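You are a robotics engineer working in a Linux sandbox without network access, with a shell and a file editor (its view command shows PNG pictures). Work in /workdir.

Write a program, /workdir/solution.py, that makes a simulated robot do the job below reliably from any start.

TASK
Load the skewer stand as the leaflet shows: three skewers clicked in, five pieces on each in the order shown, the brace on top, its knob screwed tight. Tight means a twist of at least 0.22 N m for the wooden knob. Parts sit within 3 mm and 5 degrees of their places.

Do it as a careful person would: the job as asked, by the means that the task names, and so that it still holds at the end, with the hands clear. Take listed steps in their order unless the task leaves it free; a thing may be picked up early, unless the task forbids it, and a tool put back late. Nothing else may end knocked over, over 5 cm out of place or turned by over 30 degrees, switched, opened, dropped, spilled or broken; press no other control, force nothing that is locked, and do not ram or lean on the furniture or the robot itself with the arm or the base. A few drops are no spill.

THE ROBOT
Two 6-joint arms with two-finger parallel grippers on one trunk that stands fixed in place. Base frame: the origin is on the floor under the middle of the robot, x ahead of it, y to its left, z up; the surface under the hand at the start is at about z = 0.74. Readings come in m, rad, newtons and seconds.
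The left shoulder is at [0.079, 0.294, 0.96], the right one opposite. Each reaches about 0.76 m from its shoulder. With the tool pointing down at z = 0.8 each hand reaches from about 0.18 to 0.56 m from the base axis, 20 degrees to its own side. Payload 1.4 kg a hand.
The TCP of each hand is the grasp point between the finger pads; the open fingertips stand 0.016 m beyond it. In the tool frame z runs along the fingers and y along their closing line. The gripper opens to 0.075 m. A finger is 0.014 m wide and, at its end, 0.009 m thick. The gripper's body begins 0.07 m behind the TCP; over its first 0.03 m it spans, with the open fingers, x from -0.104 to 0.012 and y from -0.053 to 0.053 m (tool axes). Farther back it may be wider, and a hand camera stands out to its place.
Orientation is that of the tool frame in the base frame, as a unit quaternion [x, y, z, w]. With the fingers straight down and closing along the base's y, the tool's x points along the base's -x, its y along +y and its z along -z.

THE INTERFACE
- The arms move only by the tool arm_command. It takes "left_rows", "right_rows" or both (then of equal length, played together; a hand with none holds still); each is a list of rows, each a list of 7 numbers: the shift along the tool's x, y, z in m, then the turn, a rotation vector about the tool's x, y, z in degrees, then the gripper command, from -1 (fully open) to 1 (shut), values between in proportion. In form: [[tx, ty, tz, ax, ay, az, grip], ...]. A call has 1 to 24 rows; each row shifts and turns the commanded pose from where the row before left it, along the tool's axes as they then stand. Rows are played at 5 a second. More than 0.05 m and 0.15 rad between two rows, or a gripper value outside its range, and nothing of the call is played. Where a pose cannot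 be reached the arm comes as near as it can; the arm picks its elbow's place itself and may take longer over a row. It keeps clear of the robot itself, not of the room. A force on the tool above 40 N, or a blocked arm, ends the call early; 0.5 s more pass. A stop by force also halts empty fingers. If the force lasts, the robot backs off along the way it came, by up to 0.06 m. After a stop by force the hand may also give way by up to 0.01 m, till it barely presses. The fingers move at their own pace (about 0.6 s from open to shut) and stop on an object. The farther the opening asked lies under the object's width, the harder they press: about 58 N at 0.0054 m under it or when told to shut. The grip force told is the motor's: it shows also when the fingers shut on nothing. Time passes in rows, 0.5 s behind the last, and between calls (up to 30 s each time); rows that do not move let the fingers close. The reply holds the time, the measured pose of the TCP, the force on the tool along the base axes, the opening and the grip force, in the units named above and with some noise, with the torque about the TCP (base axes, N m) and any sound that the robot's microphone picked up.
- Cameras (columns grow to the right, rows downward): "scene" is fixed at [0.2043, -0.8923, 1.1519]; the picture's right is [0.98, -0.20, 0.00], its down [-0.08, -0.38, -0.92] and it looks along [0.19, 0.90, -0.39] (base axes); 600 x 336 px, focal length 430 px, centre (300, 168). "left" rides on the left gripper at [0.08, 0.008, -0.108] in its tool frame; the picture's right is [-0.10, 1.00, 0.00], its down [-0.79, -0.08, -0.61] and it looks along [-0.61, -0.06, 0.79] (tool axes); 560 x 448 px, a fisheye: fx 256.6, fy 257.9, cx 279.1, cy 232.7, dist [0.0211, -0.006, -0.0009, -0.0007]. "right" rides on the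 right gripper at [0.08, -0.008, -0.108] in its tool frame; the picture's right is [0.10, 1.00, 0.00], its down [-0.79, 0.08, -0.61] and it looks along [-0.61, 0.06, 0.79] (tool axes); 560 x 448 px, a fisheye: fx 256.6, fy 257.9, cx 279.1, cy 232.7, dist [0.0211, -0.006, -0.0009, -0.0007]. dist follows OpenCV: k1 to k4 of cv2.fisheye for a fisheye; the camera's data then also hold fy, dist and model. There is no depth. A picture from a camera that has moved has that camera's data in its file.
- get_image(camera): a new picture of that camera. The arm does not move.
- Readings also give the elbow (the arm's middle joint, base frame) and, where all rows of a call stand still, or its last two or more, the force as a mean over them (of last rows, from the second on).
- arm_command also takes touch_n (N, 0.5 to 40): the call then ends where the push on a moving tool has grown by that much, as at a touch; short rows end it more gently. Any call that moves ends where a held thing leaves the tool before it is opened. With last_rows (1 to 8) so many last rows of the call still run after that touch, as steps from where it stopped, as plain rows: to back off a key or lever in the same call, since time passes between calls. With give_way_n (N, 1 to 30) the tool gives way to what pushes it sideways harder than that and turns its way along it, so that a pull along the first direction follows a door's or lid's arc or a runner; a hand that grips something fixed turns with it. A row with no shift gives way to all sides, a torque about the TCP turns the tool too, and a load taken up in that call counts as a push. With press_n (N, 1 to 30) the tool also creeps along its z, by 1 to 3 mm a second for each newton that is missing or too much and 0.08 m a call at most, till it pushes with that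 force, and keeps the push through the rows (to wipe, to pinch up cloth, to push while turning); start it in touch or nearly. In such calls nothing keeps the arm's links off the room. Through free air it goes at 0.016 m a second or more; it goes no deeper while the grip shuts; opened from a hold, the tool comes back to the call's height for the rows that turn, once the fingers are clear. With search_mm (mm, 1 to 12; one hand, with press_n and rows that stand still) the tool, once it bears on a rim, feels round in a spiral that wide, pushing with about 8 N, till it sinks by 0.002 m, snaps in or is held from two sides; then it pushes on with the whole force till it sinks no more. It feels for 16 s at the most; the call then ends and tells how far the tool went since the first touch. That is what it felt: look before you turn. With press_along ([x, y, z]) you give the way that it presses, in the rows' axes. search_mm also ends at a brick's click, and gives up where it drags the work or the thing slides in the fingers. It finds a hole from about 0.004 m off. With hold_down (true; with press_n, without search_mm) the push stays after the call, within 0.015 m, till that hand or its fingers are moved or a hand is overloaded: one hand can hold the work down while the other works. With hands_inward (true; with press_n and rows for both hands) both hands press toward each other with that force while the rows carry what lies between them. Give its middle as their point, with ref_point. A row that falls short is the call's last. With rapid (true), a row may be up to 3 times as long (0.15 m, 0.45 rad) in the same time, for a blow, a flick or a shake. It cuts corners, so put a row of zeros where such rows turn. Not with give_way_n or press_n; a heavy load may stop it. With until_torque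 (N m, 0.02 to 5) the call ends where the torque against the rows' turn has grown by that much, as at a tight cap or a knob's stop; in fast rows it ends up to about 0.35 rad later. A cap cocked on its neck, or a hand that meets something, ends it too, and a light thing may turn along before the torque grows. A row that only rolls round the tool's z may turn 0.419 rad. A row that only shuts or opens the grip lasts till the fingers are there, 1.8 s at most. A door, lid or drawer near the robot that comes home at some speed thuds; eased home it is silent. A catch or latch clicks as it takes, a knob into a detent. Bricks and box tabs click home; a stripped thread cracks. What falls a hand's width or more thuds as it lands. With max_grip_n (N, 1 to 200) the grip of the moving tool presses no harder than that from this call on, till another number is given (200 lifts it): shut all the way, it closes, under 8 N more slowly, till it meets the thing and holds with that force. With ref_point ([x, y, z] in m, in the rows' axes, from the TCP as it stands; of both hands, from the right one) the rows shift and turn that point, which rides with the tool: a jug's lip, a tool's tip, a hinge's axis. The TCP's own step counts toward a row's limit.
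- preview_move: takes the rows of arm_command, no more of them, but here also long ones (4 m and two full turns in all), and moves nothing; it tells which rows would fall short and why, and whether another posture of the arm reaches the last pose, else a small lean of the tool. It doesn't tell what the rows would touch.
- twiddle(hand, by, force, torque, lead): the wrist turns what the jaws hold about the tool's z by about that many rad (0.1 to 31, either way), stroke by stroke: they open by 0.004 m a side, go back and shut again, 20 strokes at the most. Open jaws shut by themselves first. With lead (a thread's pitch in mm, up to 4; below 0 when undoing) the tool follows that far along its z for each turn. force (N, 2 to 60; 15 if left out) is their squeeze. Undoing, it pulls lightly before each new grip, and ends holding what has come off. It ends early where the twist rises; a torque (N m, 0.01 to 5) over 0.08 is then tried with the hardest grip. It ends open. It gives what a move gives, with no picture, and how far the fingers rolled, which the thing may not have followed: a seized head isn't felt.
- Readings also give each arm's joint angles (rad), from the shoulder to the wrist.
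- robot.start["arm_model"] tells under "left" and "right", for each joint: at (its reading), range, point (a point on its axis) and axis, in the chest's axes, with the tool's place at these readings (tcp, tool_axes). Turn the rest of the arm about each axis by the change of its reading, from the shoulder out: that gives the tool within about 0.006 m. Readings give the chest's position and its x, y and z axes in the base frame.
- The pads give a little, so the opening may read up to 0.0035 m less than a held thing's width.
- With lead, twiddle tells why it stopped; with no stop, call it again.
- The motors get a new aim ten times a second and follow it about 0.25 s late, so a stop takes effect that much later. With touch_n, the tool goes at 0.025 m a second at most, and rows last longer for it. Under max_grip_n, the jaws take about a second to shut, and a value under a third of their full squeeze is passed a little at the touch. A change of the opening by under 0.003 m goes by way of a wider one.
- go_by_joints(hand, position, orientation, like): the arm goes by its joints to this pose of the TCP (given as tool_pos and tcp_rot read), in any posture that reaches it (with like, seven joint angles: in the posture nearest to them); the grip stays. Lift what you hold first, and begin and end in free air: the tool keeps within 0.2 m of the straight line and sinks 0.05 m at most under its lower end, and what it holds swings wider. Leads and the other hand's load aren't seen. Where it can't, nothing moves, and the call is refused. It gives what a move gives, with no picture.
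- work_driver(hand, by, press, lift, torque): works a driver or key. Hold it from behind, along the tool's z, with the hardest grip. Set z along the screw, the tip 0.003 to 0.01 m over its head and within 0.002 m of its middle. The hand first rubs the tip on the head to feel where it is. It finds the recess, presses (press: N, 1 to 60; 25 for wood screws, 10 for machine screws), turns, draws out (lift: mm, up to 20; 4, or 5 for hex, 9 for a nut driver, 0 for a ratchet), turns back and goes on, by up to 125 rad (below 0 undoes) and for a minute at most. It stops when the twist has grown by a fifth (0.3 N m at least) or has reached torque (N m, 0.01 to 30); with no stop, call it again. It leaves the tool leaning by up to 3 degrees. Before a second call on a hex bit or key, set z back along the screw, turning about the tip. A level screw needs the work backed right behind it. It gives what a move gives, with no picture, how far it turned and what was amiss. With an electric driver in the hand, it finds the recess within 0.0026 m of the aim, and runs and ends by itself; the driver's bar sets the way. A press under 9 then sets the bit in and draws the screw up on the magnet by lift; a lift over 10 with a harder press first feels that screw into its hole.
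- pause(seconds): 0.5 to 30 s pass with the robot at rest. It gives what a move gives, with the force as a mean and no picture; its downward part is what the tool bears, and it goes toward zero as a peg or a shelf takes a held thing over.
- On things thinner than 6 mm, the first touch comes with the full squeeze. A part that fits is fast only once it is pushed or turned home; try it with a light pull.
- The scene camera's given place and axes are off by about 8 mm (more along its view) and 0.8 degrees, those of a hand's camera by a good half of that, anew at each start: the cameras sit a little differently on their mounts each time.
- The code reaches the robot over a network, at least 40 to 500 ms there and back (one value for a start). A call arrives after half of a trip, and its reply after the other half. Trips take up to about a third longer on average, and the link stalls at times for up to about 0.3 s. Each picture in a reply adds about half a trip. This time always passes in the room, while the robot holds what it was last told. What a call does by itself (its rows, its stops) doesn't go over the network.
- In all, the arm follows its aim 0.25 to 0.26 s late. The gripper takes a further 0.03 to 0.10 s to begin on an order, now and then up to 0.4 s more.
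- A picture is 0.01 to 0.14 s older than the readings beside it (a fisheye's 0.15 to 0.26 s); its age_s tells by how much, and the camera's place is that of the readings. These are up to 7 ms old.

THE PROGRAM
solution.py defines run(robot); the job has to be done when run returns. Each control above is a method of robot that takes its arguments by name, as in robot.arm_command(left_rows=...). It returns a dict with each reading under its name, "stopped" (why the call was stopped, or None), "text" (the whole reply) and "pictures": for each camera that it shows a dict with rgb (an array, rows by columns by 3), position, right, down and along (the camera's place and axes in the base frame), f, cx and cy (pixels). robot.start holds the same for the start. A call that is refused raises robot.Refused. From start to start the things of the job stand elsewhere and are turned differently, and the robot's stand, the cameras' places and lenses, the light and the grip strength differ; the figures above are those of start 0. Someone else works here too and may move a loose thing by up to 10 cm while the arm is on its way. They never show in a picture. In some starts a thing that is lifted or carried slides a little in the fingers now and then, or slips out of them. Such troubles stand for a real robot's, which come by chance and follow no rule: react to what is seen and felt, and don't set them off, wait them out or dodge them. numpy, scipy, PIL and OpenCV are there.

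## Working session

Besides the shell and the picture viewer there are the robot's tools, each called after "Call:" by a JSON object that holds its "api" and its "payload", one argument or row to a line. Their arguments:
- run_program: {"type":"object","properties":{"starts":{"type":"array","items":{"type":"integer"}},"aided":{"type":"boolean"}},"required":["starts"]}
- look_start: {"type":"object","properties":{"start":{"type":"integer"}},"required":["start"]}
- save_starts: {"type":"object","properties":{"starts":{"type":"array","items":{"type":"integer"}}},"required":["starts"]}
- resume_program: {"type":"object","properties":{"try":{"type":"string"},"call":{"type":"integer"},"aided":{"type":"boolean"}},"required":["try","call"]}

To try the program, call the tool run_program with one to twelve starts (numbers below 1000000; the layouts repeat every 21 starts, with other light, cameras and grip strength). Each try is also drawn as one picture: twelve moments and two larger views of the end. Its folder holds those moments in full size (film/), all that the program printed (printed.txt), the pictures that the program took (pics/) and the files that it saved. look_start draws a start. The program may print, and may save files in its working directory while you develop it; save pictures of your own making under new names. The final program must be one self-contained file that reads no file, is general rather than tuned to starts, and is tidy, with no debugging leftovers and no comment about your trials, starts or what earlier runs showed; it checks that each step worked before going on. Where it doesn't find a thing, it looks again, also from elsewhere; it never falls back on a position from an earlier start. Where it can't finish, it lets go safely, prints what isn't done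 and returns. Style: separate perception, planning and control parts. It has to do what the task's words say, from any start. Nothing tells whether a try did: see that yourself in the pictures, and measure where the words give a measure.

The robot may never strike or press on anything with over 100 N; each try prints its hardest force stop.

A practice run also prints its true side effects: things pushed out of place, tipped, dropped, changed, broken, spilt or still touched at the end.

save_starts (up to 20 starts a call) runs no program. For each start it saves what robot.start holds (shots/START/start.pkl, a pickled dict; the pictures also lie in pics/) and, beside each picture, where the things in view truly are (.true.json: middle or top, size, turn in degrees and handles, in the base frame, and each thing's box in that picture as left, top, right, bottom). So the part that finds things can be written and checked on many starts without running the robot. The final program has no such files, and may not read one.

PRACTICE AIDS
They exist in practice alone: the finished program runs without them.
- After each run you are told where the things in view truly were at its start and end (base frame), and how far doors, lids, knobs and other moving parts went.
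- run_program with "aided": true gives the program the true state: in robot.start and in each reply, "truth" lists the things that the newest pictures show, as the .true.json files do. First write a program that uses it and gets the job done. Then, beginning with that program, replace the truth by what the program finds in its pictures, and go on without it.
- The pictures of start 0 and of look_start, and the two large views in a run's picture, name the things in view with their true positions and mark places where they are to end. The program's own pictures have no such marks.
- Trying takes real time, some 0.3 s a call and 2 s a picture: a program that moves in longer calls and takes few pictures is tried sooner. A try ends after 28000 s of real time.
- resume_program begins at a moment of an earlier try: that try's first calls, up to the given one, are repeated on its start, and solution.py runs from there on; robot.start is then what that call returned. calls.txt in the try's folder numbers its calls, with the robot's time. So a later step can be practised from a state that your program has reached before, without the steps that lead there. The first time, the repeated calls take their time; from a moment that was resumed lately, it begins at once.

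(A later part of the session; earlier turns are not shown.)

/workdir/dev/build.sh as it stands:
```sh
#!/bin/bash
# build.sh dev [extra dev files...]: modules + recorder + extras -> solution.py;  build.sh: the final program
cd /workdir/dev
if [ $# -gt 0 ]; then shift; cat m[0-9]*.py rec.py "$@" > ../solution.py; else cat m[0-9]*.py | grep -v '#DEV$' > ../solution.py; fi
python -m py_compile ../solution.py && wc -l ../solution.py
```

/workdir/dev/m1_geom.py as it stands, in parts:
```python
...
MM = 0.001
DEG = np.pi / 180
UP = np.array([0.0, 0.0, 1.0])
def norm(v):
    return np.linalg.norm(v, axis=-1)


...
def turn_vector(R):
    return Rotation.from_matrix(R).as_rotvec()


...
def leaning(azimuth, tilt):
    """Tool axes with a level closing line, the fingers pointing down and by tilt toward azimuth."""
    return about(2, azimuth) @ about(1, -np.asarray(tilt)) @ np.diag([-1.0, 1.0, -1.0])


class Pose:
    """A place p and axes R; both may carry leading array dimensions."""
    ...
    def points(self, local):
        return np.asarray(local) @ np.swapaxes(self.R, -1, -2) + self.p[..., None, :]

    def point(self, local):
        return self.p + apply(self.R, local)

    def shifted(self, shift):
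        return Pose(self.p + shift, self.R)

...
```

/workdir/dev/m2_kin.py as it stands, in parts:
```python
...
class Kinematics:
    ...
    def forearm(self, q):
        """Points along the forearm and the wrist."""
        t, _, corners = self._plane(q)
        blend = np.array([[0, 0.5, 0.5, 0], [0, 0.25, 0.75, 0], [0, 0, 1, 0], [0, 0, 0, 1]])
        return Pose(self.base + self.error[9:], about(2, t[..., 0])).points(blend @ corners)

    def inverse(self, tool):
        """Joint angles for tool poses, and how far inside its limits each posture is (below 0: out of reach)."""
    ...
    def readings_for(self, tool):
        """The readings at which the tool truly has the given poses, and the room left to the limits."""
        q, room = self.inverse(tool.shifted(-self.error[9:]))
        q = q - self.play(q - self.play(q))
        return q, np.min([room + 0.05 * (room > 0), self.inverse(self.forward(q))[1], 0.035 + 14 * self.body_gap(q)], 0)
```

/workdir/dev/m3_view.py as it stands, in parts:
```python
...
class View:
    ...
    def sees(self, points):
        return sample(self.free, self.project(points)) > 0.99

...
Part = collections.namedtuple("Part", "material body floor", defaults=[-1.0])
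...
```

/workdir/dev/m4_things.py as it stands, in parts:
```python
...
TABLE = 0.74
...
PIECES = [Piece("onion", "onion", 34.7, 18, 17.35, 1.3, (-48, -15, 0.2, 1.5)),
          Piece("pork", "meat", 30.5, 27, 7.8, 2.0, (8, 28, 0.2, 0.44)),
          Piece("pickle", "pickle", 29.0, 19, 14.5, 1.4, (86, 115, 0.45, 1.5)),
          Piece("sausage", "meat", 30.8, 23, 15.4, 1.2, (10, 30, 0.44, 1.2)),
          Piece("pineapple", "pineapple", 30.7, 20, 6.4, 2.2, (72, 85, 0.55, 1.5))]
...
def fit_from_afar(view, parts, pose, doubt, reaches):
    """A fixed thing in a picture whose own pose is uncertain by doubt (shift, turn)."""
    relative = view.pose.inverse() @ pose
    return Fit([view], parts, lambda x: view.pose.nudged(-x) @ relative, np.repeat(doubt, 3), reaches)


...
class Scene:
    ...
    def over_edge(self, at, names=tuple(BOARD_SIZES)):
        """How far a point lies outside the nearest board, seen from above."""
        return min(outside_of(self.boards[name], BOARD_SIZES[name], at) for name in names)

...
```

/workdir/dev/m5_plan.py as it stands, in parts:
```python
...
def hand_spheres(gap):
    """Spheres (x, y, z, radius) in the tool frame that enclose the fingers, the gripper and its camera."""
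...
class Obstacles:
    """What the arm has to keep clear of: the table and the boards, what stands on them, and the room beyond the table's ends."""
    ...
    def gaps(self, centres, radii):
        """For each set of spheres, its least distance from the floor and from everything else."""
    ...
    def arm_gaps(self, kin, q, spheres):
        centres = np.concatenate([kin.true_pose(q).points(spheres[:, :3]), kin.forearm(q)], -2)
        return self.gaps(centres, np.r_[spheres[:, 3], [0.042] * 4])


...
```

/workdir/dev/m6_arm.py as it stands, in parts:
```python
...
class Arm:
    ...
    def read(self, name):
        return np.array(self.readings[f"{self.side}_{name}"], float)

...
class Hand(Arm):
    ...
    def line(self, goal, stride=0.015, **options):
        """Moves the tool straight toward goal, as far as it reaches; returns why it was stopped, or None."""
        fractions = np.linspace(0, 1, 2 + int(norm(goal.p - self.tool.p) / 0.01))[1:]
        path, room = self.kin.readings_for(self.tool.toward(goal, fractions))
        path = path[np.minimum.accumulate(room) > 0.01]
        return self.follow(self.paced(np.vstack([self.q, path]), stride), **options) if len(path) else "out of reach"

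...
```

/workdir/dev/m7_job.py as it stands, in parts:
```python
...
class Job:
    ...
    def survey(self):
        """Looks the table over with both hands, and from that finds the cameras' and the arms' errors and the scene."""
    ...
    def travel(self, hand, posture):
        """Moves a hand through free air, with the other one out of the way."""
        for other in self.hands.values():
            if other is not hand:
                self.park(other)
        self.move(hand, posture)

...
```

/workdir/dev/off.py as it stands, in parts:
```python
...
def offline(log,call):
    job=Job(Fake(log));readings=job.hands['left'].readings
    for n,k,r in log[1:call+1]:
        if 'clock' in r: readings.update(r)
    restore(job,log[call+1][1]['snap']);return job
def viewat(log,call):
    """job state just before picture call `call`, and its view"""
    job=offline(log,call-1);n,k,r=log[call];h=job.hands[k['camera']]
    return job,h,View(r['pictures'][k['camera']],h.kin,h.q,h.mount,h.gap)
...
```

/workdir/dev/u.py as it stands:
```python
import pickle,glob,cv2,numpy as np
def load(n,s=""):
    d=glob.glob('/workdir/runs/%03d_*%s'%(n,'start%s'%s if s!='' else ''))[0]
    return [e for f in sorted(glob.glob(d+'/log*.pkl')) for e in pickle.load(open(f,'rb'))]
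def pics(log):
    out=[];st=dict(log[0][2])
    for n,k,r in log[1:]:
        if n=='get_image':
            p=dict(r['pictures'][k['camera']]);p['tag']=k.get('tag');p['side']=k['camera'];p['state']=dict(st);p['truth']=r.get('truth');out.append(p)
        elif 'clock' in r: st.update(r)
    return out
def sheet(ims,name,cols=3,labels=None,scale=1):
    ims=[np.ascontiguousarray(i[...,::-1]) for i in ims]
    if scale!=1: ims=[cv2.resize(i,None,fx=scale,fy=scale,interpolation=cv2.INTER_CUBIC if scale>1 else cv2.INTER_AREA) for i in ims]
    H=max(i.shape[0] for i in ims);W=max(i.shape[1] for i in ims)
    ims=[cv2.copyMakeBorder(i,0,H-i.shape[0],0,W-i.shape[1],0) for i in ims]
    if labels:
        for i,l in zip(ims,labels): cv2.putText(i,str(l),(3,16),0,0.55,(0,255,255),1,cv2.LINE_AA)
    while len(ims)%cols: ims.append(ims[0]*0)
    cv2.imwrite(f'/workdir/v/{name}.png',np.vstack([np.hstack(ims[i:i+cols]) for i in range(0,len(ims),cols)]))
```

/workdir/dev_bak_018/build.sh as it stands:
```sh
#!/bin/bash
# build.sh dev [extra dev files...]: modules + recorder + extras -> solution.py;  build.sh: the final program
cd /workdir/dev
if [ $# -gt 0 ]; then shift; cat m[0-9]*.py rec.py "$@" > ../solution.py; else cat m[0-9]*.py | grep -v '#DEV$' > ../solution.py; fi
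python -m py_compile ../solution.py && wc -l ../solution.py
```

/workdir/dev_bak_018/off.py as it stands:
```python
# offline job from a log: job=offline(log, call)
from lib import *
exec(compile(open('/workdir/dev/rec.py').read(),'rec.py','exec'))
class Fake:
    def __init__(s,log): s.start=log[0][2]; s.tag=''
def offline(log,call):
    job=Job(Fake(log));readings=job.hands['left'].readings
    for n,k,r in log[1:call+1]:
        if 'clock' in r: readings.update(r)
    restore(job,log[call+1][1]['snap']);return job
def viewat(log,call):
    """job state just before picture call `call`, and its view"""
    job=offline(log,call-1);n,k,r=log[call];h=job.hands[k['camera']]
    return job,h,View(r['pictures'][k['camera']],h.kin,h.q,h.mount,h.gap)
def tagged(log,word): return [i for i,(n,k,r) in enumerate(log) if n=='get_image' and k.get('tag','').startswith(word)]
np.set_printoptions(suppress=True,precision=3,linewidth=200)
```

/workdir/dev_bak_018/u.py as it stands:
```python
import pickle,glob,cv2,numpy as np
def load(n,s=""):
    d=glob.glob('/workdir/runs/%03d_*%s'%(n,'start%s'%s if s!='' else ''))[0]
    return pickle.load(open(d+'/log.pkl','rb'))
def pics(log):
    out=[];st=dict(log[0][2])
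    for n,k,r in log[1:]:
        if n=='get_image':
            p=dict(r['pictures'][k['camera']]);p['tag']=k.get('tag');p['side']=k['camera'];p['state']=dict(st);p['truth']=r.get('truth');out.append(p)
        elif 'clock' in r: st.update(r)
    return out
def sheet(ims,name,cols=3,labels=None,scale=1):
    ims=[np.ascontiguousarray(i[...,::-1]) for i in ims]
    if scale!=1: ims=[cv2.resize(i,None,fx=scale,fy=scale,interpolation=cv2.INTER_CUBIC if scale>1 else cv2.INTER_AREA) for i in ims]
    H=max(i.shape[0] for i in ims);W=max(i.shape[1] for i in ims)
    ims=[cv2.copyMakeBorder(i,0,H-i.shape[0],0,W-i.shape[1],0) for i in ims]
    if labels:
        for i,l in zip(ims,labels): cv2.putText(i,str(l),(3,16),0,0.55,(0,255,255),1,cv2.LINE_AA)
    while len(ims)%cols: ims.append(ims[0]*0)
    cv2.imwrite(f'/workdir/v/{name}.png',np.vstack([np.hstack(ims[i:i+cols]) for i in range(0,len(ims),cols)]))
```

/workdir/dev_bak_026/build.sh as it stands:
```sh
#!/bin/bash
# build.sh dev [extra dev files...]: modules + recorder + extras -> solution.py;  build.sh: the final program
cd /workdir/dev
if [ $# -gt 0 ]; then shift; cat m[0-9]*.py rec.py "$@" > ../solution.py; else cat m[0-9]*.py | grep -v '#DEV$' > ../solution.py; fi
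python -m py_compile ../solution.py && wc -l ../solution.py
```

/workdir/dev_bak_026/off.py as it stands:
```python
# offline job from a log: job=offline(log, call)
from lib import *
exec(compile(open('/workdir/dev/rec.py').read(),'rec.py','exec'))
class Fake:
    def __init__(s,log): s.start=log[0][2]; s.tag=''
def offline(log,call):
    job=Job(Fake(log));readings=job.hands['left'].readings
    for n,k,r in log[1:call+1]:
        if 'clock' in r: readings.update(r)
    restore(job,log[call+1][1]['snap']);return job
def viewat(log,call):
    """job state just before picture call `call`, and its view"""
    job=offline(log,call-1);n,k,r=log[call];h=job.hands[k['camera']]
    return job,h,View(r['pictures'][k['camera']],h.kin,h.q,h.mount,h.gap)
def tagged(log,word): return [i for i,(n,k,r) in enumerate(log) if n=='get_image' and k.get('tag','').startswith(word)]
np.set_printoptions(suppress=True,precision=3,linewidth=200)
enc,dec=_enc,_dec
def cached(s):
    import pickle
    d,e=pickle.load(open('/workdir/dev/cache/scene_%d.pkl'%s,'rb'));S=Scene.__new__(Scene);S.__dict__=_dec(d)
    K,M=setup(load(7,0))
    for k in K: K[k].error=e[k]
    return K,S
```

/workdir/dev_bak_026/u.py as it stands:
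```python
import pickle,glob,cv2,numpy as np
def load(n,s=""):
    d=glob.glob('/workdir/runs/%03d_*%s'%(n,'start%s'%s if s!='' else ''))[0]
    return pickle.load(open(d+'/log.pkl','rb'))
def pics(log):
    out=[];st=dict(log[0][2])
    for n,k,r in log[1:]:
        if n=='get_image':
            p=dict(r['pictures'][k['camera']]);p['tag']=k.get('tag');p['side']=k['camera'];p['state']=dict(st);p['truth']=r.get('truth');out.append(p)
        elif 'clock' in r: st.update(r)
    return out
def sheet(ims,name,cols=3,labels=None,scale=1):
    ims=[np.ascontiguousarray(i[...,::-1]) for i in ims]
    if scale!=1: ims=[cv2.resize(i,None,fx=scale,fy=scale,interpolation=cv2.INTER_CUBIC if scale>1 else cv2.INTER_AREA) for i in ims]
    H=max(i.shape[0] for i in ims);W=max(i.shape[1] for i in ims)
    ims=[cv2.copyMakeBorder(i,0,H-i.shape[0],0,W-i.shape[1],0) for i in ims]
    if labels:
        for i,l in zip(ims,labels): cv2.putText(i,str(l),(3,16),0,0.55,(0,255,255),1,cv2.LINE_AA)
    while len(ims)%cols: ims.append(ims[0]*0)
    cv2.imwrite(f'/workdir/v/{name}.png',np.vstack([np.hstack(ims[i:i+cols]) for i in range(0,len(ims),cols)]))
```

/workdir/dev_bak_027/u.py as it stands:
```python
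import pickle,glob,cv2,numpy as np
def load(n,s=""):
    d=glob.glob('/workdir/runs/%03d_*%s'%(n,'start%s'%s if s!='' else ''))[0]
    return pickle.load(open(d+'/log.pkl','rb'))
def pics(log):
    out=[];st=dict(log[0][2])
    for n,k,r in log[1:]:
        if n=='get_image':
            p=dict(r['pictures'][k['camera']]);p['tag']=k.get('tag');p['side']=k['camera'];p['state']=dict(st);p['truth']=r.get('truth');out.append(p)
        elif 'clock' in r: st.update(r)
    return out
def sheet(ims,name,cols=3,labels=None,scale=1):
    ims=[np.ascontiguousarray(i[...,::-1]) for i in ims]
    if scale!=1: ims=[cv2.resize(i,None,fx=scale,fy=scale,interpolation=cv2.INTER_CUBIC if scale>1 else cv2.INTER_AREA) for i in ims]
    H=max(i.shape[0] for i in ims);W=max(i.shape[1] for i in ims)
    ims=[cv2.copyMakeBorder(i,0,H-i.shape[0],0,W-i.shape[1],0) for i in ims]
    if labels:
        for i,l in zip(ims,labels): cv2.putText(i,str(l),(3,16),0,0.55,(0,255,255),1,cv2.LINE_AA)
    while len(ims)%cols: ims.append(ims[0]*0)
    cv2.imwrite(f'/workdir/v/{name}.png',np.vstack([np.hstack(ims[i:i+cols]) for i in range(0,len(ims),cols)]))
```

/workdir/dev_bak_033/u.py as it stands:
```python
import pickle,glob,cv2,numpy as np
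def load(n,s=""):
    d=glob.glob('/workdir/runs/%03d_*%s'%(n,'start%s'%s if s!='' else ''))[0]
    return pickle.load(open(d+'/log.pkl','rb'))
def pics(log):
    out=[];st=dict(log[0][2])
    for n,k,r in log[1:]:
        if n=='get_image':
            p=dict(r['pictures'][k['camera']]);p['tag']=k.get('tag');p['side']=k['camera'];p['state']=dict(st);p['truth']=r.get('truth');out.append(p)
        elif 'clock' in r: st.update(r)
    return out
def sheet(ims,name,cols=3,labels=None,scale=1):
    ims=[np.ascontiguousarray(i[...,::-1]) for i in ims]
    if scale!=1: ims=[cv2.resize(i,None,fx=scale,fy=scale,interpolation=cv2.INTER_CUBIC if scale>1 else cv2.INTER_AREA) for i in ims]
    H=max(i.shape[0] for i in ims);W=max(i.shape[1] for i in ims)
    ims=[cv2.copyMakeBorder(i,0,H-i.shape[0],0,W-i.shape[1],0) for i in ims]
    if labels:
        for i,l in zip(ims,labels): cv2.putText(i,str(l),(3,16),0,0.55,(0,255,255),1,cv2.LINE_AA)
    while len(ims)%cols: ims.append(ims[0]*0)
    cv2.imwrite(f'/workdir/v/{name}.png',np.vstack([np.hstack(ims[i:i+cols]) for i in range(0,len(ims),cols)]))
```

```bash
cd /workdir/dev; cat > t79.py <<'E'
# true tool pose in a picture, from all pieces and boards in it (scene frame)
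from off import *
import sys
run,s=int(sys.argv[1]),int(sys.argv[2]);L=load(run,s)
S0=offline(L,24).scene
for c in map(int,sys.argv[3:]):
    job,h,v=viewat(L,c);S=S0
    parts=[Part(t.kind.parts[0].material,t.pose.points(t.kind.body)) for t in S.loose if t.kind in PIECES and v.sees(t.pose.p[None]).all() and norm(t.pose.p-v.pose.p)<0.35 and S.over_edge(t.pose.p)>0]
    f=fit_from_afar(v,parts,Pose(np.zeros(3)),(0.008,1.0*DEG),(8,5,3,2))
    tool=f.pose.inverse()@v.tool
    print(c,len(parts),'agree %.2f'%f.agreement,'tip true',(tool.point([0,0,.015])-TABLE*UP)/MM,'read',(v.tool.point([0,0,.015])-TABLE*UP)/MM,'turn',turn_vector(tool.R@v.tool.R.T)/DEG, 'axis',tool.axis)
    sp=hand_spheres(h.gap);O=Obstacles(S,[min(S.loose,key=lambda t:norm(t.pose.p-tool.p))])
    fl,re=O.gaps(tool.points(sp[:,:3])[:,None],sp[:,3:])
    print('   floor',fl.min()/MM,sp[fl.argmin()]/MM,'rest',re.min()/MM,sp[re.argmin()]/MM)
    fa=h.kin.forearm(h.q);print('   forearm',fa[:,2])
b=S0.boards['white'];print(b.points(np.array([[1,1,0],[1,-1,0],[-1,1,0],[-1,-1,0]])*[.16,.105,0])/MM)
E
python t79.py 35 221 26 30 34 44 47; cat m2_kin.py
```

```text
26 3 agree 0.71 tip true [235.717 255.72   55.261] read [235.345 251.126  51.598] turn [-0.91   0.977  0.241] axis [-0.093  0.479 -0.873]
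   floor 42.105734113479954 [-2.5  25.95 11.5   4.5 ] rest 39.49379137158394 [-46.    30.45 -30.     9.  ]
   forearm [1.093 1.043 0.993 0.924]
30 3 agree 0.77 tip true [232.422 274.371  20.043] read [232.333 269.377  18.458] turn [-0.389  0.844  0.308] axis [-0.052  0.499 -0.865]
   floor 11.624489524840971 [-10.    25.95   4.     4.5 ] rest 17.94825690984726 [-66.    33.45 -46.    12.  ]
   forearm [1.072 1.016 0.959 0.89 ]
34 3 agree 0.76 tip true [230.922 282.437  19.717] read [230.744 277.842  17.701] turn [-0.766  0.883  0.412] axis [-0.034  0.513 -0.858]
   floor 12.937291152553474 [-18.    26.55  -5.     5.  ] rest 18.994970351457596 [-66.    33.55 -46.    12.  ]
   forearm [1.07  1.013 0.956 0.887]
44 4 agree 0.73 tip true [228.153 288.891  50.024] read [228.352 288.349  50.931] turn [-0.351  1.054 -0.291] axis [-0.011 -0.42  -0.908]
   floor 47.160299301147454 [ 2.5  25.75 11.5   4.5 ] rest 32.89479390500724 [  2.5  -25.75  11.5    4.5 ]
   forearm [1.134 1.091 1.047 0.973]
47 4 agree 0.71 tip true [231.738 273.496   3.779] read [232.147 271.778   5.528] turn [-0.618  0.766  0.096] axis [ 0.    -0.434 -0.901]
   floor 0.8978562355041498 [ 2.5  25.75 11.5   4.5 ] rest 21.73339828874921 [ -5.   -33.25 -46.    12.  ]
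   forearm [1.111 1.056 1.001 0.927]
[[578.755 249.017 740.   ]
 [577.967  39.018 740.   ]
 [258.757 250.217 740.   ]
 [257.969  40.219 740.   ]]
# ======================================================================================
# Arm kinematics
# ======================================================================================

class Kinematics:
    """Closed-form kinematics of one arm, with a model of how its true pose differs from its readings."""

    JOINT_AXES = (2, 1, 1, 1, 0, 2)
    SQUARE = np.array([0, 0, np.pi / 2, np.pi / 2, np.pi / 2, 0])
    ERROR_SPREAD = np.r_[np.array([1.5, 1.5, 1.5, 2.5, 2.5, 4.0, 0.3, 0.3, 0.8]) * DEG, [10 * MM] * 3]

    def __init__(self, model, chest):
        self.joints = [i for i, axis in enumerate(model["axis"]) if any(axis)]
        at, limits, points, axes = (np.array(model[k], float)[self.joints]
                                    for k in ("at", "range", "point", "axis"))
        self.low, self.high = limits.T
        self.start = Pose(model["tcp"] + chest, nearest_rotation(np.transpose(model["tool_axes"])))
        carried, hinge, self.sign = Pose(np.zeros(3)), [], np.ones(6)
        for i in range(6):
            hinge.append(carried.point(points[i] + chest))
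            self.sign[i] = np.sign(apply(carried.R, axes[i])[self.JOINT_AXES[i]])
            R = turn(unit(axes[i]) * (self.SQUARE[i] - at[i]))
            carried = carried @ Pose((np.eye(3) - R) @ (points[i] + chest), R)
        tool = carried @ self.start
        wrist = np.array([hinge[5][0], hinge[5][1], hinge[4][2]])
        self.base = hinge[0]
        self.links = np.diff([*hinge[:4], wrist], axis=0) * [1, 0, 1]
        self.flange = Pose(tool.p - wrist, tool.R)
        self.error = np.zeros(len(self.ERROR_SPREAD))

    def _plane(self, q):
        """Joint turns, and shoulder, elbow, forearm's end and wrist in the arm's upright plane."""
        t = (q - self.SQUARE) * self.sign
        pitch = np.concatenate([0 * t[..., :1], np.cumsum(t[..., 1:4], -1)], -1)
        return t, pitch[..., 3], np.cumsum(apply(about(1, pitch), self.links), -2)

    @staticmethod
    def stretch(q):
        """From 0 for a well bent elbow to 1 for one so straight that the arm no longer follows its commands closely."""
        return ramp(q[..., 2], 0.95, 0.55)

    def forward(self, q):
        t, pitch, corners = self._plane(q)
        swing = about(2, t[..., 0])
        R = swing @ about(1, pitch) @ about(0, t[..., 4]) @ about(2, t[..., 5])
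        return Pose(self.base + apply(swing, corners[..., 3, :]), R) @ self.flange

    def forearm(self, q):
        """Points along the forearm and the wrist."""
        t, _, corners = self._plane(q)
        blend = np.array([[0, 0.5, 0.5, 0], [0, 0.25, 0.75, 0], [0, 0, 1, 0], [0, 0, 0, 1]])
        return Pose(self.base + self.error[9:], about(2, t[..., 0])).points(blend @ corners)

    def inverse(self, tool):
        """Joint angles for tool poses, and how far inside its limits each posture is (below 0: out of reach)."""
        wrist = tool @ self.flange.inverse()
        swing = bearing(wrist.p - self.base)
        M = about(2, -swing) @ wrist.R
        pitch = np.arctan2(M[..., 0, 2], M[..., 2, 2])
        side = -np.arcsin(np.clip(M[..., 1, 2], -1, 1))
        roll = np.arctan2(M[..., 1, 0], M[..., 1, 1])
        d = apply(about(2, -swing), wrist.p - self.base) - self.links[0] - apply(about(1, pitch), self.links[3])
        upper, fore, span = norm(self.links[1]), norm(self.links[2]), norm(d)
        bend = np.arccos(np.clip((span ** 2 - upper ** 2 - fore ** 2) / (2 * upper * fore), -1, 1))
        rest = np.arctan2(self.links[1:3, 0], self.links[1:3, 2])
        shoulder = (np.arctan2(d[..., 0], d[..., 2]) - rest[0]
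                    - np.arctan2(fore * np.sin(bend), upper + fore * np.cos(bend)))
        elbow = bend - rest[1] + rest[0]
        t = np.stack([swing, shoulder, elbow, pitch - shoulder - elbow, side, roll], -1)
        q = self.SQUARE + wrap(t) * self.sign
        room = np.minimum(q - self.low, self.high - q).min(-1)
        return q, np.minimum(room, 8 * (upper + fore - span))

    def body_gap(self, q):
        """How far the gripper and its camera are from where the robot halts them for the sake of its own body."""
        centres = self.forward(q).points([[-0.041, 0, -0.049], [0.072, 0, -0.122]])
        outside = centres[..., ::2] - [0.165, 0.86]
        from_stand = norm(np.maximum(outside, 0)) + np.minimum(outside.max(-1), 0) - [0.07, 0.021]
        return np.minimum(from_stand.min(-1), norm((centres[..., 1, :] - self.base)[..., :2]) - 0.079)

    def play(self, q, error=None):
        """True joint angles minus readings: fixed offsets, and sag under the arm's own weight."""
        error = self.error if error is None else error
        _, pitch, corners = self._plane(q)
        out = corners[..., 0]
        hand = out[..., 3] - 0.08 * np.sin(pitch)
        centres = np.stack([(out[..., 0] + out[..., 1]) / 2, (out[..., 1] + out[..., 2]) / 2, hand], -1)
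        weights = np.triu([[14.0, 10.0, 15.0]] * 3)
        torque = ((centres[..., None, :] - out[..., :3, None]) * weights).sum(-1) - [7.0, 5.5, 0.8]
        sag = np.zeros(np.shape(q))
        sag[..., 1:4] = torque * error[6:9] * self.sign[1:4]
        return error[:6] + sag

    def true_pose(self, q, error=None):
        error = self.error if error is None else error
        return self.forward(q + self.play(q, error)).shifted(error[9:])

    def readings_for(self, tool):
        """The readings at which the tool truly has the given poses, and the room left to the limits."""
        q, room = self.inverse(tool.shifted(-self.error[9:]))
        q = q - self.play(q - self.play(q))
        return q, np.min([room + 0.05 * (room > 0), self.inverse(self.forward(q))[1], 0.035 + 14 * self.body_gap(q)], 0)
```

```bash
cd /workdir/dev; ls ../runs/035_start221 ../runs/035_start221/film; python - <<'E'
from u import *
L=load(35,221)
P=[i for i,(n,k,r) in enumerate(L) if n=='get_image']
base={}
for c in [P[0],26,30,34,44,47]:
    T=L[c][2]['truth']
    print(c,[(t['name'][:9],[round(x*1000) for x in t['centre']],t['yaw']) for t in T if t['centre'][1]>0.03 and t['centre'][0]<0.52])
E
```

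```text
../runs/035_start221:
calls.txt
film
film.png
log_00.pkl
pics
printed.txt
solution.py

../runs/035_start221/film:
00_0s.png
01_6s.png
02_20s.png
03_27s.png
04_34s.png
05_54s.png
06_60s.png
07_72s.png
08_78s.png
09_84s.png
10_96s.png
11_96s.png
2 [('red onion', [327, 206, 759], -94.0), ('red onion', [340, 297, 749], 28.0), ('red onion', [487, 71, 759], -157.0), ('pork cube', [510, 215, 763], -104.0), ('pickle ch', [243, 277, 749], -87.0), ('pickle ch', [426, 294, 749], -68.0), ('smoked sa', [435, 155, 761], -111.0), ('pineapple', [245, 115, 750], 74.0), ('pineapple', [304, 85, 760], -101.0)]
26 [('red onion', [327, 206, 759], -94.0), ('red onion', [340, 297, 749], 28.0), ('red onion', [487, 71, 759], -157.0), ('pork cube', [510, 215, 763], -104.0), ('pickle ch', [243, 277, 749], -87.0), ('pickle ch', [426, 294, 749], -68.0), ('smoked sa', [435, 155, 761], -111.0), ('pineapple', [245, 115, 750], 74.0), ('pineapple', [304, 85, 760], -101.0)]
30 [('red onion', [327, 206, 759], -94.0), ('red onion', [340, 297, 749], 28.0), ('red onion', [487, 71, 759], -157.0), ('pork cube', [510, 215, 763], -104.0), ('pickle ch', [243, 277, 749], -87.0), ('pickle ch', [426, 294, 749], -68.0), ('smoked sa', [435, 155, 761], -111.0), ('pineapple', [245, 115, 750], 74.0), ('pineapple', [304, 85, 760], -101.0)]
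34 [('red onion', [328, 212, 759], -96.0), ('red onion', [340, 297, 749], 28.0), ('red onion', [485, 74, 759], -158.0), ('pork cube', [511, 217, 763], -105.0), ('pickle ch', [243, 277, 749], -87.0), ('pickle ch', [426, 294, 749], -68.0), ('smoked sa', [435, 159, 761], -112.0), ('pineapple', [245, 115, 750], 74.0), ('pineapple', [303, 91, 760], -102.0)]
44 [('red onion', [329, 203, 759], -94.0), ('red onion', [340, 297, 749], 28.0), ('red onion', [491, 70, 759], -157.0), ('pork cube', [512, 214, 763], -103.0), ('pickle ch', [243, 277, 749], -87.0), ('pickle ch', [426, 294, 749], -68.0), ('smoked sa', [438, 153, 761], -111.0), ('pineapple', [245, 115, 750], 74.0), ('pineapple', [308, 81, 760], -100.0)]
47 [('red onion', [329, 203, 759], -94.0), ('red onion', [340, 297, 749], 28.0), ('red onion', [491, 70, 759], -157.0), ('pork cube', [512, 214, 763], -103.0), ('pickle ch', [243, 277, 749], -87.0), ('pickle ch', [426, 294, 749], -68.0), ('smoked sa', [438, 153, 761], -111.0), ('pineapple', [245, 115, 750], 74.0), ('pineapple', [308, 81, 760], -100.0)]
```

```bash
cd /workdir/dev; python - <<'E'
import cv2,numpy as np
ims=[cv2.imread('/workdir/runs/035_start221/film/%s.png'%n) for n in ('06_60s','07_72s','08_78s')]
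print([i.shape for i in ims])
cv2.imwrite('/workdir/v/a.png',np.hstack(ims))
E
sed -n 24,40p ../runs/035_start221/calls.txt | cut -c1-100
```

```text
[(400, 640, 3), (400, 640, 3), (400, 640, 3)]
24 39.9 s get_image
25 53.4 s arm_command
26 54.0 s get_image
27 56.2 s arm_command
28 57.6 s arm_command
29 60.1 s arm_command
30 60.7 s get_image
31 62.7 s arm_command
32 64.1 s arm_command
33 66.5 s arm_command
34 67.1 s get_image
35 68.8 s arm_command
36 70.2 s arm_command
37 71.7 s arm_command
38 73.4 s arm_command
39 74.8 s arm_command
40 76.3 s arm_command
```

View /workdir/v/a.png

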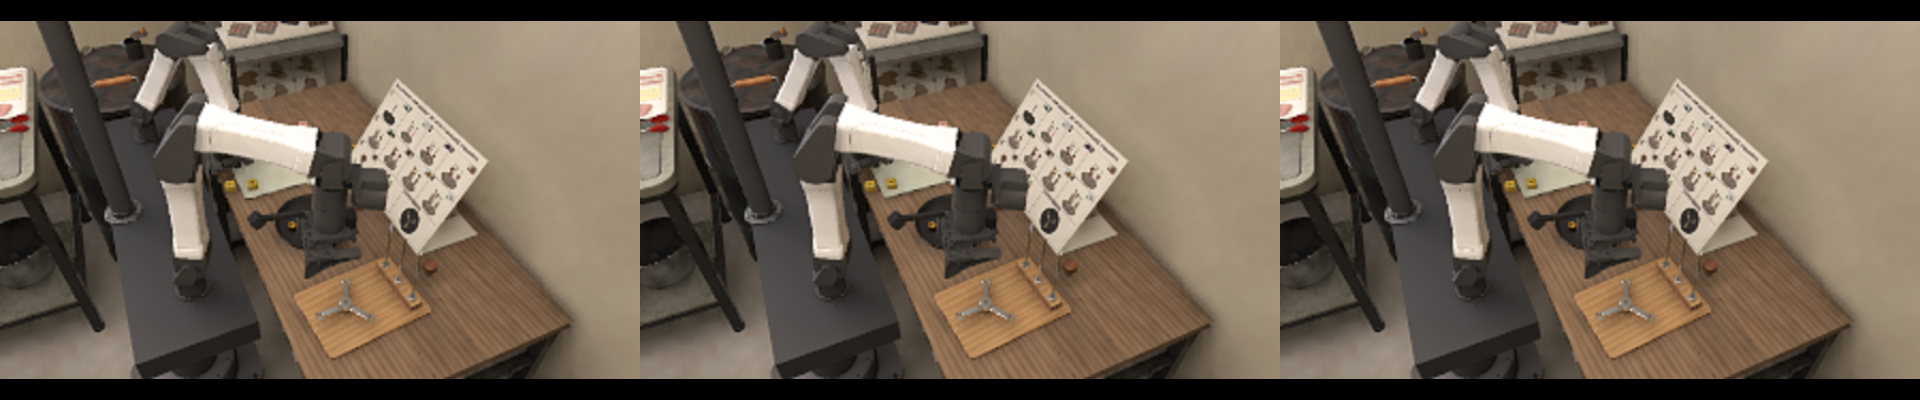

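```bash
cd /workdir; for d in runs/01[4-9]* runs/02* runs/03*; do awk -v d=$(basename $d) '/^\[/{ if (on) print d, line, "|", info; on=($0 ~ /hold -(10|20|30|40)/ && $0 !~ /skewer/); line=$0; sub(/ to .*cost/," c",line); info=""; ph=1 } on&&ph&&/stopped in row/{info=info " STOP"} on&&ph&&/^    at /{s=$0; sub(/.*short/,"",s); info=info " at" s} on&&/^    gap/{info=info " GAP"; ph=0} on&&ph&&/Setback/{info=info " SETBACK"; ph=0}' $d/printed.txt; done | cut -c1-210 | grep -vE "hold -10" | head -70
```

```text
027_start62 [153 284s] onion left [199.57 226.81 755.08] c 2.30 tilt 17 hold -40 |  SETBACK
027_start62 [156 291s] onion left [200.4  225.53 748.76] c 3.29 tilt 3 hold -20 |  SETBACK
027_start62 [185 327s] onion left [198.55 227.38 755.02] c 1.91 tilt 16 hold -40 |  SETBACK
027_start62 [235 450s] onion left [199.69 226.67 755.12] c 2.06 tilt 17 hold -40 |  SETBACK
027_start62 [262 513s] onion left [198.51 226.93 754.98] c 1.94 tilt 15 hold -40 |  SETBACK
027_start62 [312 636s] onion left [199.82 226.88 754.91] c 2.09 tilt 18 hold -40 |  at    at [ 2.63 -1.26 -3.56] [ 0.8  -0.22 -0.85] agree 0.49 err [-6.26  1.79  5.85] SETBACK
027_start62 [344 709s] onion left [198.79 227.82 754.86] c 1.96 tilt 17 hold -40 |  SETBACK
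027_start62 [368 772s] onion left [199.76 226.53 755.33] c 1.88 tilt 17 hold -40 |  SETBACK
031_start57 [350 628s] sausage left [492.33  33.82 755.69] c 2.40 tilt 47 hold -40 |  SETBACK
031_start57 [405 734s] sausage left [491.93  33.33 755.4 ] c 1.93 tilt 47 hold -40 |  SETBACK
031_start57 [471 883s] sausage left [492.8   31.18 755.73] c 3.52 tilt 47 hold -40 |  SETBACK
031_start57 [514 999s] sausage left [495.58  24.64 755.81] c 3.14 tilt 48 hold -40 |  SETBACK
031_start62 [182 328s] onion left [199.18 227.81 754.73] c 1.76 tilt 4 hold -20 |  at    at [-3.44 -2.4  -1.63] [-0.35 -0.06 -1.41] agree 0.05 err [ 0.08  2.61 16.74] grounded [-1.13  0.23  1.74] SETBACK
031_start62 [195 352s] onion left [200.56 227.86 754.13] c 2.30 tilt 18 hold -40 |  at    at [ 3.2  -2.24 -6.47] [-0.53  0.02 -1.62] agree 0.73 err [-1.82  2.01  8.75] grounded [-2.18  1.08  6.09] STOP GAP
031_start62 [343 604s] pickle right [185.28   9.53 748.58] c 0.88 tilt 20 hold -20 |  at    at [ 1.76  0.65 -2.51] [ 0.5  -1.23 -0.94] agree 0.66 err [-1.46 -0.49  6.95] grounded [-0.61 -0.18  2.77] GAP
031_start62 [405 723s] sausage right [465.74  26.56 754.99] c 0.97 tilt 48 hold -40 |  at    at [ 0.21 -3.   -0.56] [-1.86 -0.51 -3.56] agree 0.78 err [2.33 3.97 3.4 ] grounded [-0.21  2.64 -0.47] GAP
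033_start211 [122 212s] onion left [228.52 273.85 750.35] c 2.26 tilt 20 hold -20 |  STOP at [-3.85 -1.18 14.39] STOP at [-3.28  0.3  16.34] SETBACK
033_start211 [158 260s] onion left [227.87 273.97 750.68] c 2.19 tilt 20 hold -20 |  STOP at [-3.99 -2.09 15.65] STOP at [-1.87  0.44 16.06] SETBACK
033_start211 [194 336s] onion left [227.23 275.71 749.34] c 3.43 tilt 20 hold -20 |  at [-0.05 -2.28 -1.09] GAP
033_start211 [445 771s] pineapple right [193.75 -66.43 750.74] c 1.65 tilt 20 hold -20 |  at [-2.26  2.38  0.01] GAP
033_start213 [262 486s] pickle right [403.13  27.51 755.67] c 0.97 tilt 13 hold -20 |  at [-2.44  2.64  0.94] GAP
033_start213 [330 615s] sausage left [185.6  153.38 752.89] c 1.54 tilt 30 hold -30 |  SETBACK
033_start213 [357 655s] sausage left [185.31 153.49 752.82] c 1.60 tilt 30 hold -30 |  SETBACK
033_start213 [384 713s] sausage left [185.11 156.31 751.67] c 3.90 tilt 30 hold -30 |  SETBACK
033_start213 [410 774s] sausage left [185.84 153.29 753.96] c 3.89 tilt 30 hold -30 |  SETBACK
033_start213 [438 835s] sausage left [185.38 153.85 752.69] c 3.47 tilt 20 hold -20 |  at [-2.44 -1.38  0.84] GAP
033_start218 [418 802s] pineapple left [296.39 229.04 760.88] c 1.25 tilt 33 hold -40 |  at [-0.12 -0.37  0.3 ] GAP
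033_start46 [602 1017s] knob right [ 604.87 -366.61  759.5 ] c 2.46 tilt 33 hold -30 |  SETBACK
034_start215 [343 588s] pineapple right [194.52 199.03 750.63] c 3.36 tilt 20 hold -20 |  at [-0.44 -0.56  4.93] GAP
034_start215 [378 655s] pineapple right [485.63 155.63 765.35] c 1.04 tilt 50 hold -40 |  at [ 0.02 -3.68  1.07] GAP
034_start221 [267 607s] pickle left [231.76 271.86 749.67] c 1.18 tilt 30 hold -30 |  at [-4.72 -0.64  6.51] STOP at [-4.54  1.97  9.86] SETBACK
034_start221 [285 641s] pickle right [545.94  16.75 754.26] c 1.34 tilt 48 hold -40 |  SETBACK
034_start221 [305 691s] pickle right [ 481.75 -268.25  754.5 ] c 1.22 tilt 50 hold -40 |  at [ 2.25 -0.59 -0.96] GAP
034_start221 [355 787s] pickle left [230.95 273.2  749.58] c 1.18 tilt 30 hold -30 |  at [-3.76  0.86 11.52] STOP at [-4.13  0.62 12.54] SETBACK
034_start221 [387 878s] pickle left [232.83 271.35 750.53] c 2.20 tilt 30 hold -30 |  at [-4.42 -3.92  7.41] at [-1.13 -1.42  0.95] GAP
034_start46 [521 827s] knob left [330.24  20.65 761.37] c 1.48 tilt 28 hold -40 |  at [0.58 1.17 0.12] GAP
034_start46 [534 877s] knob left [444.88  93.11 769.01] c 1.00 tilt 50 hold -20 |  at [ 0.02 -0.49  2.59] GAP
034_start46 [548 902s] knob left [444.88  93.11 769.01] c 1.00 tilt 50 hold -20 |  at [ 0.21 -2.72  0.65] GAP
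034_start46 [564 928s] knob left [444.88  93.11 769.01] c 1.58 tilt 32 hold -40 |  at [0.64 0.66 0.77] GAP
034_start46 [576 953s] knob left [444.88  93.11 769.01] c 1.58 tilt 32 hold -40 |  at [1.07 1.64 3.36] GAP
034_start46 [592 980s] knob left [444.88  93.11 769.01] c 1.58 tilt 32 hold -40 |  at [ 1.47 -2.28  0.39] GAP
034_start46 [607 1006s] knob left [444.88  93.11 769.01] c 1.58 tilt 32 hold -40 |  at [ 3.35 -1.83  0.95] GAP
```

```bash
cd /workdir/dev; cat rec.py; cat > x_touch.py <<'E'
def main(robot):
    job = Job(robot); job.survey(); scene = job.scene; hand = job.hands['left']
    hand.opening = 0.043
    for tilt in (20, 0, -10, -20, -30, -40):
        best = None
        for x, y, az in itertools.product((0.28, 0.32, 0.36), (0.42, 0.46), range(-90, 121, 15)):
            R = leaning(az * DEG, tilt * DEG); tool = Pose(np.array([x, y, TABLE + 0.012]) - R @ [0, 0, 0.015], R)
            stops = tool[None].shifted(np.outer([0, 0.04], UP))
            q, room = hand.kin.readings_for(stops)
            rest = Obstacles(scene).arm_gaps(hand.kin, q, hand_spheres(0.043))[1].min()
            score = min(room.min(), 0.3) + min(rest, 0.04) * 10
            if room.min() > 0.06 and rest > 0.03 and (best is None or score > best[0]): best = (score, tool, az)
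        if best is None: print(tilt, 'none'); continue
        tool = best[1]
        job.travel(hand, hand.kin.readings_for(tool.shifted(0.03 * UP))[0])
        for z in (16, 12, 8, 4, 0, -4, -8, -12):
            hand.line(tool.shifted((z * MM - 0.012) * UP), touching=True)
            F = hand.read('contact_force')
            print('T', tilt, best[2], 'aim', z, 'tip %.1f' % ((hand.tool.point([0, 0, .015])[2] - TABLE) / MM), F, hand.read('moment') @ hand.tool.R)
            if F[2] > 8: break
        hand.line(tool.shifted(0.03 * UP))
E
./build.sh dev x_touch.py
```

```text
# ---- development only ----
import pickle, time, glob as _glob, os as _os
KINDS_ = {k.name: k for k in PIECES + [SKEWER, BRACE, KNOB, STUD]}
def _enc(o):
    if isinstance(o, Pose): return ('@pose', o.p.copy(), o.R.copy())
    if isinstance(o, Kind): return ('@kind', o.name)
    if isinstance(o, Thing): return ('@thing', {k: _enc(v) for k, v in o.__dict__.items()})
    if isinstance(o, list): return [_enc(v) for v in o]
    if isinstance(o, dict): return {k: _enc(v) for k, v in o.items()}
    if isinstance(o, np.ndarray): return o.copy()
    return o
def _dec(o):
    if isinstance(o, tuple) and o and isinstance(o[0], str):
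        if o[0] == '@pose': return Pose(o[1], o[2])
        if o[0] == '@kind': return KINDS_[o[1]]
        if o[0] == '@thing':
            t = Thing.__new__(Load if 'taken' in o[1] else Thing); t.__dict__ = _dec(o[1]); return t
    if isinstance(o, list): return [_dec(v) for v in o]
    if isinstance(o, dict): return {k: _dec(v) for k, v in o.items()}
    return o
def snapshot(job):
    return dict(scene=job.scene and _enc(job.scene.__dict__),
                hands={s: _enc({**{k: v for k, v in h.__dict__.items() if k not in ('robot', 'readings', 'kin')}, 'error': h.kin.error, 'q': h.q, 'gap': h.gap}) for s, h in job.hands.items()})
def restore(job, snap):
    job.scene = Scene.__new__(Scene); job.scene.__dict__ = {'tried': [], **_dec(snap['scene'])}; job.scene.__dict__.setdefault('table', on_table([job.scene.boards['wood'].p[0] + 0.125, -0.035]))
    for s, h in job.hands.items():
        d = _dec(snap['hands'][s]); h.kin.error = d.pop('error'); d.pop('q'); d.pop('gap'); h.__dict__.update(d)
class Rec:
    def __init__(s, robot):
        s._r=robot; s.start=robot.start; s.Refused=robot.Refused; s.log=[('start',{},robot.start)]; s.tag=''; s.n=0; s.job=None
    def __getattr__(s,n):
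        f=getattr(s._r,n)
        def g(**k):
            s.n+=1
            snap=s.job and snapshot(s.job)
            r=f(**k); s.log.append((n,dict(k,tag=s.tag,snap=snap),r)); return r
        return g
    def save(s):
        s.log.append(('end',dict(snap=s.job and snapshot(s.job)),{}))
        for i in range(0,len(s.log),70): pickle.dump(s.log[i:i+70],open('log_%02d.pkl'%(i//70),'wb'))
def resumed(robot, folder, call):
    """A job in the state it had after the given call of an earlier try."""
    log=[e for f in sorted(_glob.glob('/workdir/runs/%s/log*.pkl'%folder)) for e in pickle.load(open(f,'rb'))]
    now=robot.start; robot.start=log[0][2]; job=Job(robot); readings=job.hands['left'].readings
    for n,k,r in log[1:call+1]:
        if 'clock' in r: readings.update(r)
    restore(job,log[call+1][1]['snap']); robot.log=log[:call+1]; robot.n=call; robot.job=job
    return job
_follow=Arm.follow
def _logged(self,goals,*p,**o):
    a=(self.q,self.aim-self.q,self.doubt.copy());r=_follow(self,goals,*p,**o)
    self.robot.log[-1][1]['follow']=(self.side,*a,goals,self.q,self.aim-self.q);return r
Arm.follow=_logged
np.set_printoptions(suppress=True,precision=2,linewidth=200)
_run=run
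_init=Job.__init__
def _job_init(self,robot):
    _init(self,robot); robot.job=self
Job.__init__=_job_init
def main(robot): _run(robot)
def run(robot):
    robot=Rec(robot)
    try: main(robot)
    finally: robot.save()
2408 ../solution.py
```

Call:
{"api": "run_program", "payload": {
  "starts": [221]
}}

```text
start 221: the program ran to its end; ended at 144 s after 75 calls; force stops 0; side effects: none; picture: runs/036_start221/film.png
truly, at the start (base frame, m): skewer stand middle [0.415, -0.12, 0.831], turned -90.0 degrees; three-armed brace middle [0.355, -0.412, 0.773], turned -86.0 degrees; red onion piece middle [0.327, 0.206, 0.759], turned -94.0 degrees; red onion piece middle [0.34, 0.297, 0.749], turned 28.0 degrees; red onion piece middle [0.487, 0.071, 0.759], turned -157.0 degrees; pork cube middle [0.555, 0.311, 0.753], turned -125.0 degrees; pork cube middle [0.51, 0.215, 0.763], turned -104.0 degrees; pork cube middle [0.557, -0.106, 0.753], turned 75.0 degrees; pickle chunk middle [0.243, 0.277, 0.749], turned -87.0 degrees; pickle chunk middle [0.426, 0.294, 0.749], turned -68.0 degrees; pickle chunk middle [0.558, 0.023, 0.755], turned 1.0 degrees; smoked sausage chunk middle [0.569, 0.155, 0.761], turned -128.0 degrees; smoked sausage chunk middle [0.435, 0.155, 0.761], turned -111.0 degrees; smoked sausage chunk middle [0.642, 0.197, 0.751], turned -21.0 degrees; pineapple chunk middle [0.245, 0.115, 0.75], turned 74.0 degrees; pineapple chunk middle [0.304, 0.085, 0.76], turned -101.0 degrees
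truly, at the end (base frame, m): skewer stand middle [0.415, -0.12, 0.831], turned -90.0 degrees; three-armed brace middle [0.355, -0.412, 0.773], turned -86.0 degrees; red onion piece middle [0.327, 0.206, 0.759], turned -94.0 degrees; red onion piece middle [0.34, 0.297, 0.749], turned 28.0 degrees; red onion piece middle [0.487, 0.071, 0.759], turned -157.0 degrees; pork cube middle [0.555, 0.311, 0.753], turned -125.0 degrees; pork cube middle [0.51, 0.215, 0.763], turned -104.0 degrees; pork cube middle [0.557, -0.106, 0.753], turned 75.0 degrees; pickle chunk middle [0.243, 0.277, 0.749], turned -87.0 degrees; pickle chunk middle [0.426, 0.294, 0.749], turned -68.0 degrees; pickle chunk middle [0.558, 0.023, 0.755], turned 1.0 degrees; smoked sausage chunk middle [0.569, 0.155, 0.761], turned -128.0 degrees; smoked sausage chunk middle [0.435, 0.155, 0.761], turned -111.0 degrees; smoked sausage chunk middle [0.642, 0.197, 0.751], turned -21.0 degrees; pineapple chunk middle [0.245, 0.115, 0.75], turned 74.0 degrees; pineapple chunk middle [0.304, 0.085, 0.76], turned -101.0 degrees
2  740.  ] {'skewer': 3, 'onion': 3, 'pork': 3, 'pickle': 3, 'sausage': 3, 'pineapple': 3, 'brace': 1, 'knob': 1}
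T 20 -45 aim 16 tip 16.0 [ 0.  -0.6 -0.2] [ 0.01  0.01 -0.  ]
T 20 -45 aim 12 tip 12.6 [-0.6  1.1  0.9] [ 0.01  0.04 -0.01]
T 20 -45 aim 8 tip 6.1 [-0.2  0.5  0.9] [ 0.01 -0.02 -0.  ]
T 20 -45 aim 4 tip 3.8 [-0.5  0.4  1.5] [-0.02 -0.01 -0.  ]
T 20 -45 aim 0 tip 3.6 [-1.  -0.6  6.5] [-0.08  0.01  0.06]
T 20 -45 aim -4 tip 2.4 [-2.8 -1.  13.5] [-0.2   0.02  0.05]
T 0 -75 aim 16 tip 14.4 [-0.2  1.2  0.5] [ 0.02 -0.    0.01]
T 0 -75 aim 12 tip 11.5 [-1.  -0.4 -0.4] [ 0.02  0.01 -0.02]
T 0 -75 aim 8 tip 7.5 [-0.4  0.3  2.3] [-0.01 -0.01  0.01]
T 0 -75 aim 4 tip 3.5 [-0.3 -0.1 -0.5] [ 0.   -0.01 -0.  ]
T 0 -75 aim 0 tip 0.8 [-0.9  0.5  4.6] [ 0.12 -0.02  0.02]
T 0 -75 aim -4 tip 0.4 [ 0.6 -1.  10. ] [ 0.27 -0.04 -0.05]
T -10 -75 aim 16 tip 16.0 [ 0.  -0.2  0.5] [ 0.02 -0.    0.  ]
T -10 -75 aim 12 tip 12.7 [-0.5 -0.3  0.2] [-0.   -0.01  0.03]
T -10 -75 aim 8 tip 8.2 [ 0.5 -0.2  1.2] [-0.01  0.03  0.02]
T -10 -75 aim 4 tip 2.6 [-0.4  0.   0.3] [ 0.    0.01 -0.03]
T -10 -75 aim 0 tip 2.1 [-0.6 -1.7  4.4] [ 0.1  -0.06  0.01]
T -10 -75 aim -4 tip 1.4 [-0.5 -1.4  9.5] [ 0.27 -0.1  -0.04]
T -20 -15 aim 16 tip 16.9 [ 0.6  0.4 -0.3] [ 0.03  0.01 -0.  ]
T -20 -15 aim 12 tip 9.8 [-1.6 -0.4 -0.1] [0.02 0.01 0.02]
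T -20 -15 aim 8 tip 8.2 [-0.8  0.5  0.5] [ 0.02  0.02 -0.01]
T -20 -15 aim 4 tip 3.2 [ 1.3 -0.3  2.3] [-0.02  0.02 -0.02]
T -20 -15 aim 0 tip 3.0 [-0.7 -0.9  0.7] [ 0.   -0.02  0.01]
T -20 -15 aim -4 tip 2.4 [ 2.5 -2.5  7. ] [-0.1  -0.04 -0.  ]
T -20 -15 aim -8 tip 1.5 [ 3.4 -1.3  8.2] [-0.11 -0.03  0.01]
T -30 -15 aim 16 tip 16.1 [-0.4  0.7  0.2] [ 0.03 -0.01  0.03]
T -30 -15 aim 12 tip 12.0 [-0.6  0.4  0.7] [ 0.01 -0.   -0.  ]
T -30 -15 aim 8 tip 7.9 [-1.  -0.2 -0.1] [-0.03  0.03  0.03]
T -30 -15 aim 4 tip 5.8 [ 1.8 -1.2  3.2] [-0.03 -0.08 -0.03]
T -30 -15 aim 0 tip 5.2 [ 0.  -0.3  4.3] [-0.06 -0.14 -0.03]
T -30 -15 aim -4 tip 4.9 [1.  0.2 5.8] [ 0.06 -0.18 -0.07]
T -30 -15 aim -8 tip 4.6 [ 0.5 -1.3  8. ] [-0.08 -0.26 -0.04]
T -30 -15 aim -12 tip 4.5 [ 2.1 -0.4  8.9] [ 0.03 -0.26 -0.09]
T -40 -30 aim 16 tip 17.6 [-0.9  1.   1.3] [0.   0.01 0.03]
T -40 -30 aim 12 tip 11.3 [0.2 0.1 3.9] [ 0.17 -0.34 -0.04]
T -40 -30 aim 8 tip 11.7 [-1.4  0.7  2.9] [ 0.08 -0.21  0.08]
T -40 -30 aim 4 tip 11.2 [ 0.1 -0.4  6.9] [ 0.09 -0.62 -0.02]
T -40 -30 aim 0 tip 10.8 [ 0.9 -0.5  7.9] [ 0.14 -0.66 -0.02]
T -40 -30 aim -4 tip 11.8 [-1.3 -1.8  8.2] [-0.21 -0.66 -0.06]
```

```bash
cd /workdir/dev; cat t33.py; ls cache; time python t33.py 0 2 7 11 14 > /tmp/before.txt 2>&1; tail -30 /tmp/before.txt
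```

```text
from off import *
from t23 import dry
import sys
for s in map(int,sys.argv[1:]):
    K,S=cached(s);t=time.time();print(s,' '.join(dry(K,S,False)),'%.0fs'%(time.time()-t),flush=True)
colours.pkl
inhand.pkl
reach.pkl
scene_0.pkl
scene_11.pkl
scene_14.pkl
scene_2.pkl
scene_7.pkl
skins.pkl
stock_a.pkl
stock_b.pkl
stock_c.pkl
wood.pkl
0 r10/0.0 r10/0.0 r10/0.0 r18/1.4 l25/1.5 l32/1.5 l32/1.1 l25/1.2 r38/1.3 l25/0.7 l25/0.7 r18/0.8 r18/0.4 r25/0.4 l25/0.4 l25/0.6 l-10/1.2 l38/2.9 r10/0.1 r10/0.1 stroke ('right', 0, np.float64(3.5)) 13s
2 r25/0.3 r25/0.3 r25/0.3 l32/1.4 r32/1.5 l44/2.6 l32/1.1 l38/1.6 r44/3.7 l32/0.8 r44/1.4 l57/3.9 l38/0.7 l44/1.4 l50/2.0 r18/0.3 l38/0.8 l-30/1.7 r18/0.2 r25/0.3 stroke ('right', 15, np.float64(2.4)) 14s
7 r18/0.1 r18/0.2 r25/0.3 l32/1.6 l38/1.7 r-10/2.0 l32/1.1 r38/1.2 l38/1.2 l32/0.9 l38/1.0 r44/1.2 r25/0.4 r25/0.4 l44/1.2 l38/0.7 l38/0.8 l50/1.6 r18/0.2 r18/0.3 stroke ('right', 15, np.float64(2.6)) 11s
11 r10/0.0 r18/0.1 r18/0.1 r25/1.4 r32/1.5 l32/1.6 l32/1.1 l32/1.1 r32/2.6 l32/0.8 l-30/1.2 r-40/2.3 r32/0.6 l32/0.6 l-20/1.9 r10/0.2 r-10/0.5 l44/4.0 r10/0.1 r25/0.3 stroke ('right', 5, np.float64(3.5)) 11s
14 r18/0.1 r18/0.2 r25/0.3 l32/1.5 l32/1.6 r44/1.9 r-20/1.0 r32/1.1 l32/1.2 l32/0.8 l32/0.8 r38/1.0 l32/0.6 r38/0.8 l38/0.8 r32/0.6 l32/0.7 l25/0.7 r18/0.2 *r-38/4.7 *r32/0.7 r18/0.2 stroke ('right', 5, np.float64(3.3)) 13s
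real	1m2.854s
user	0m59.658s
sys	0m3.331s
```

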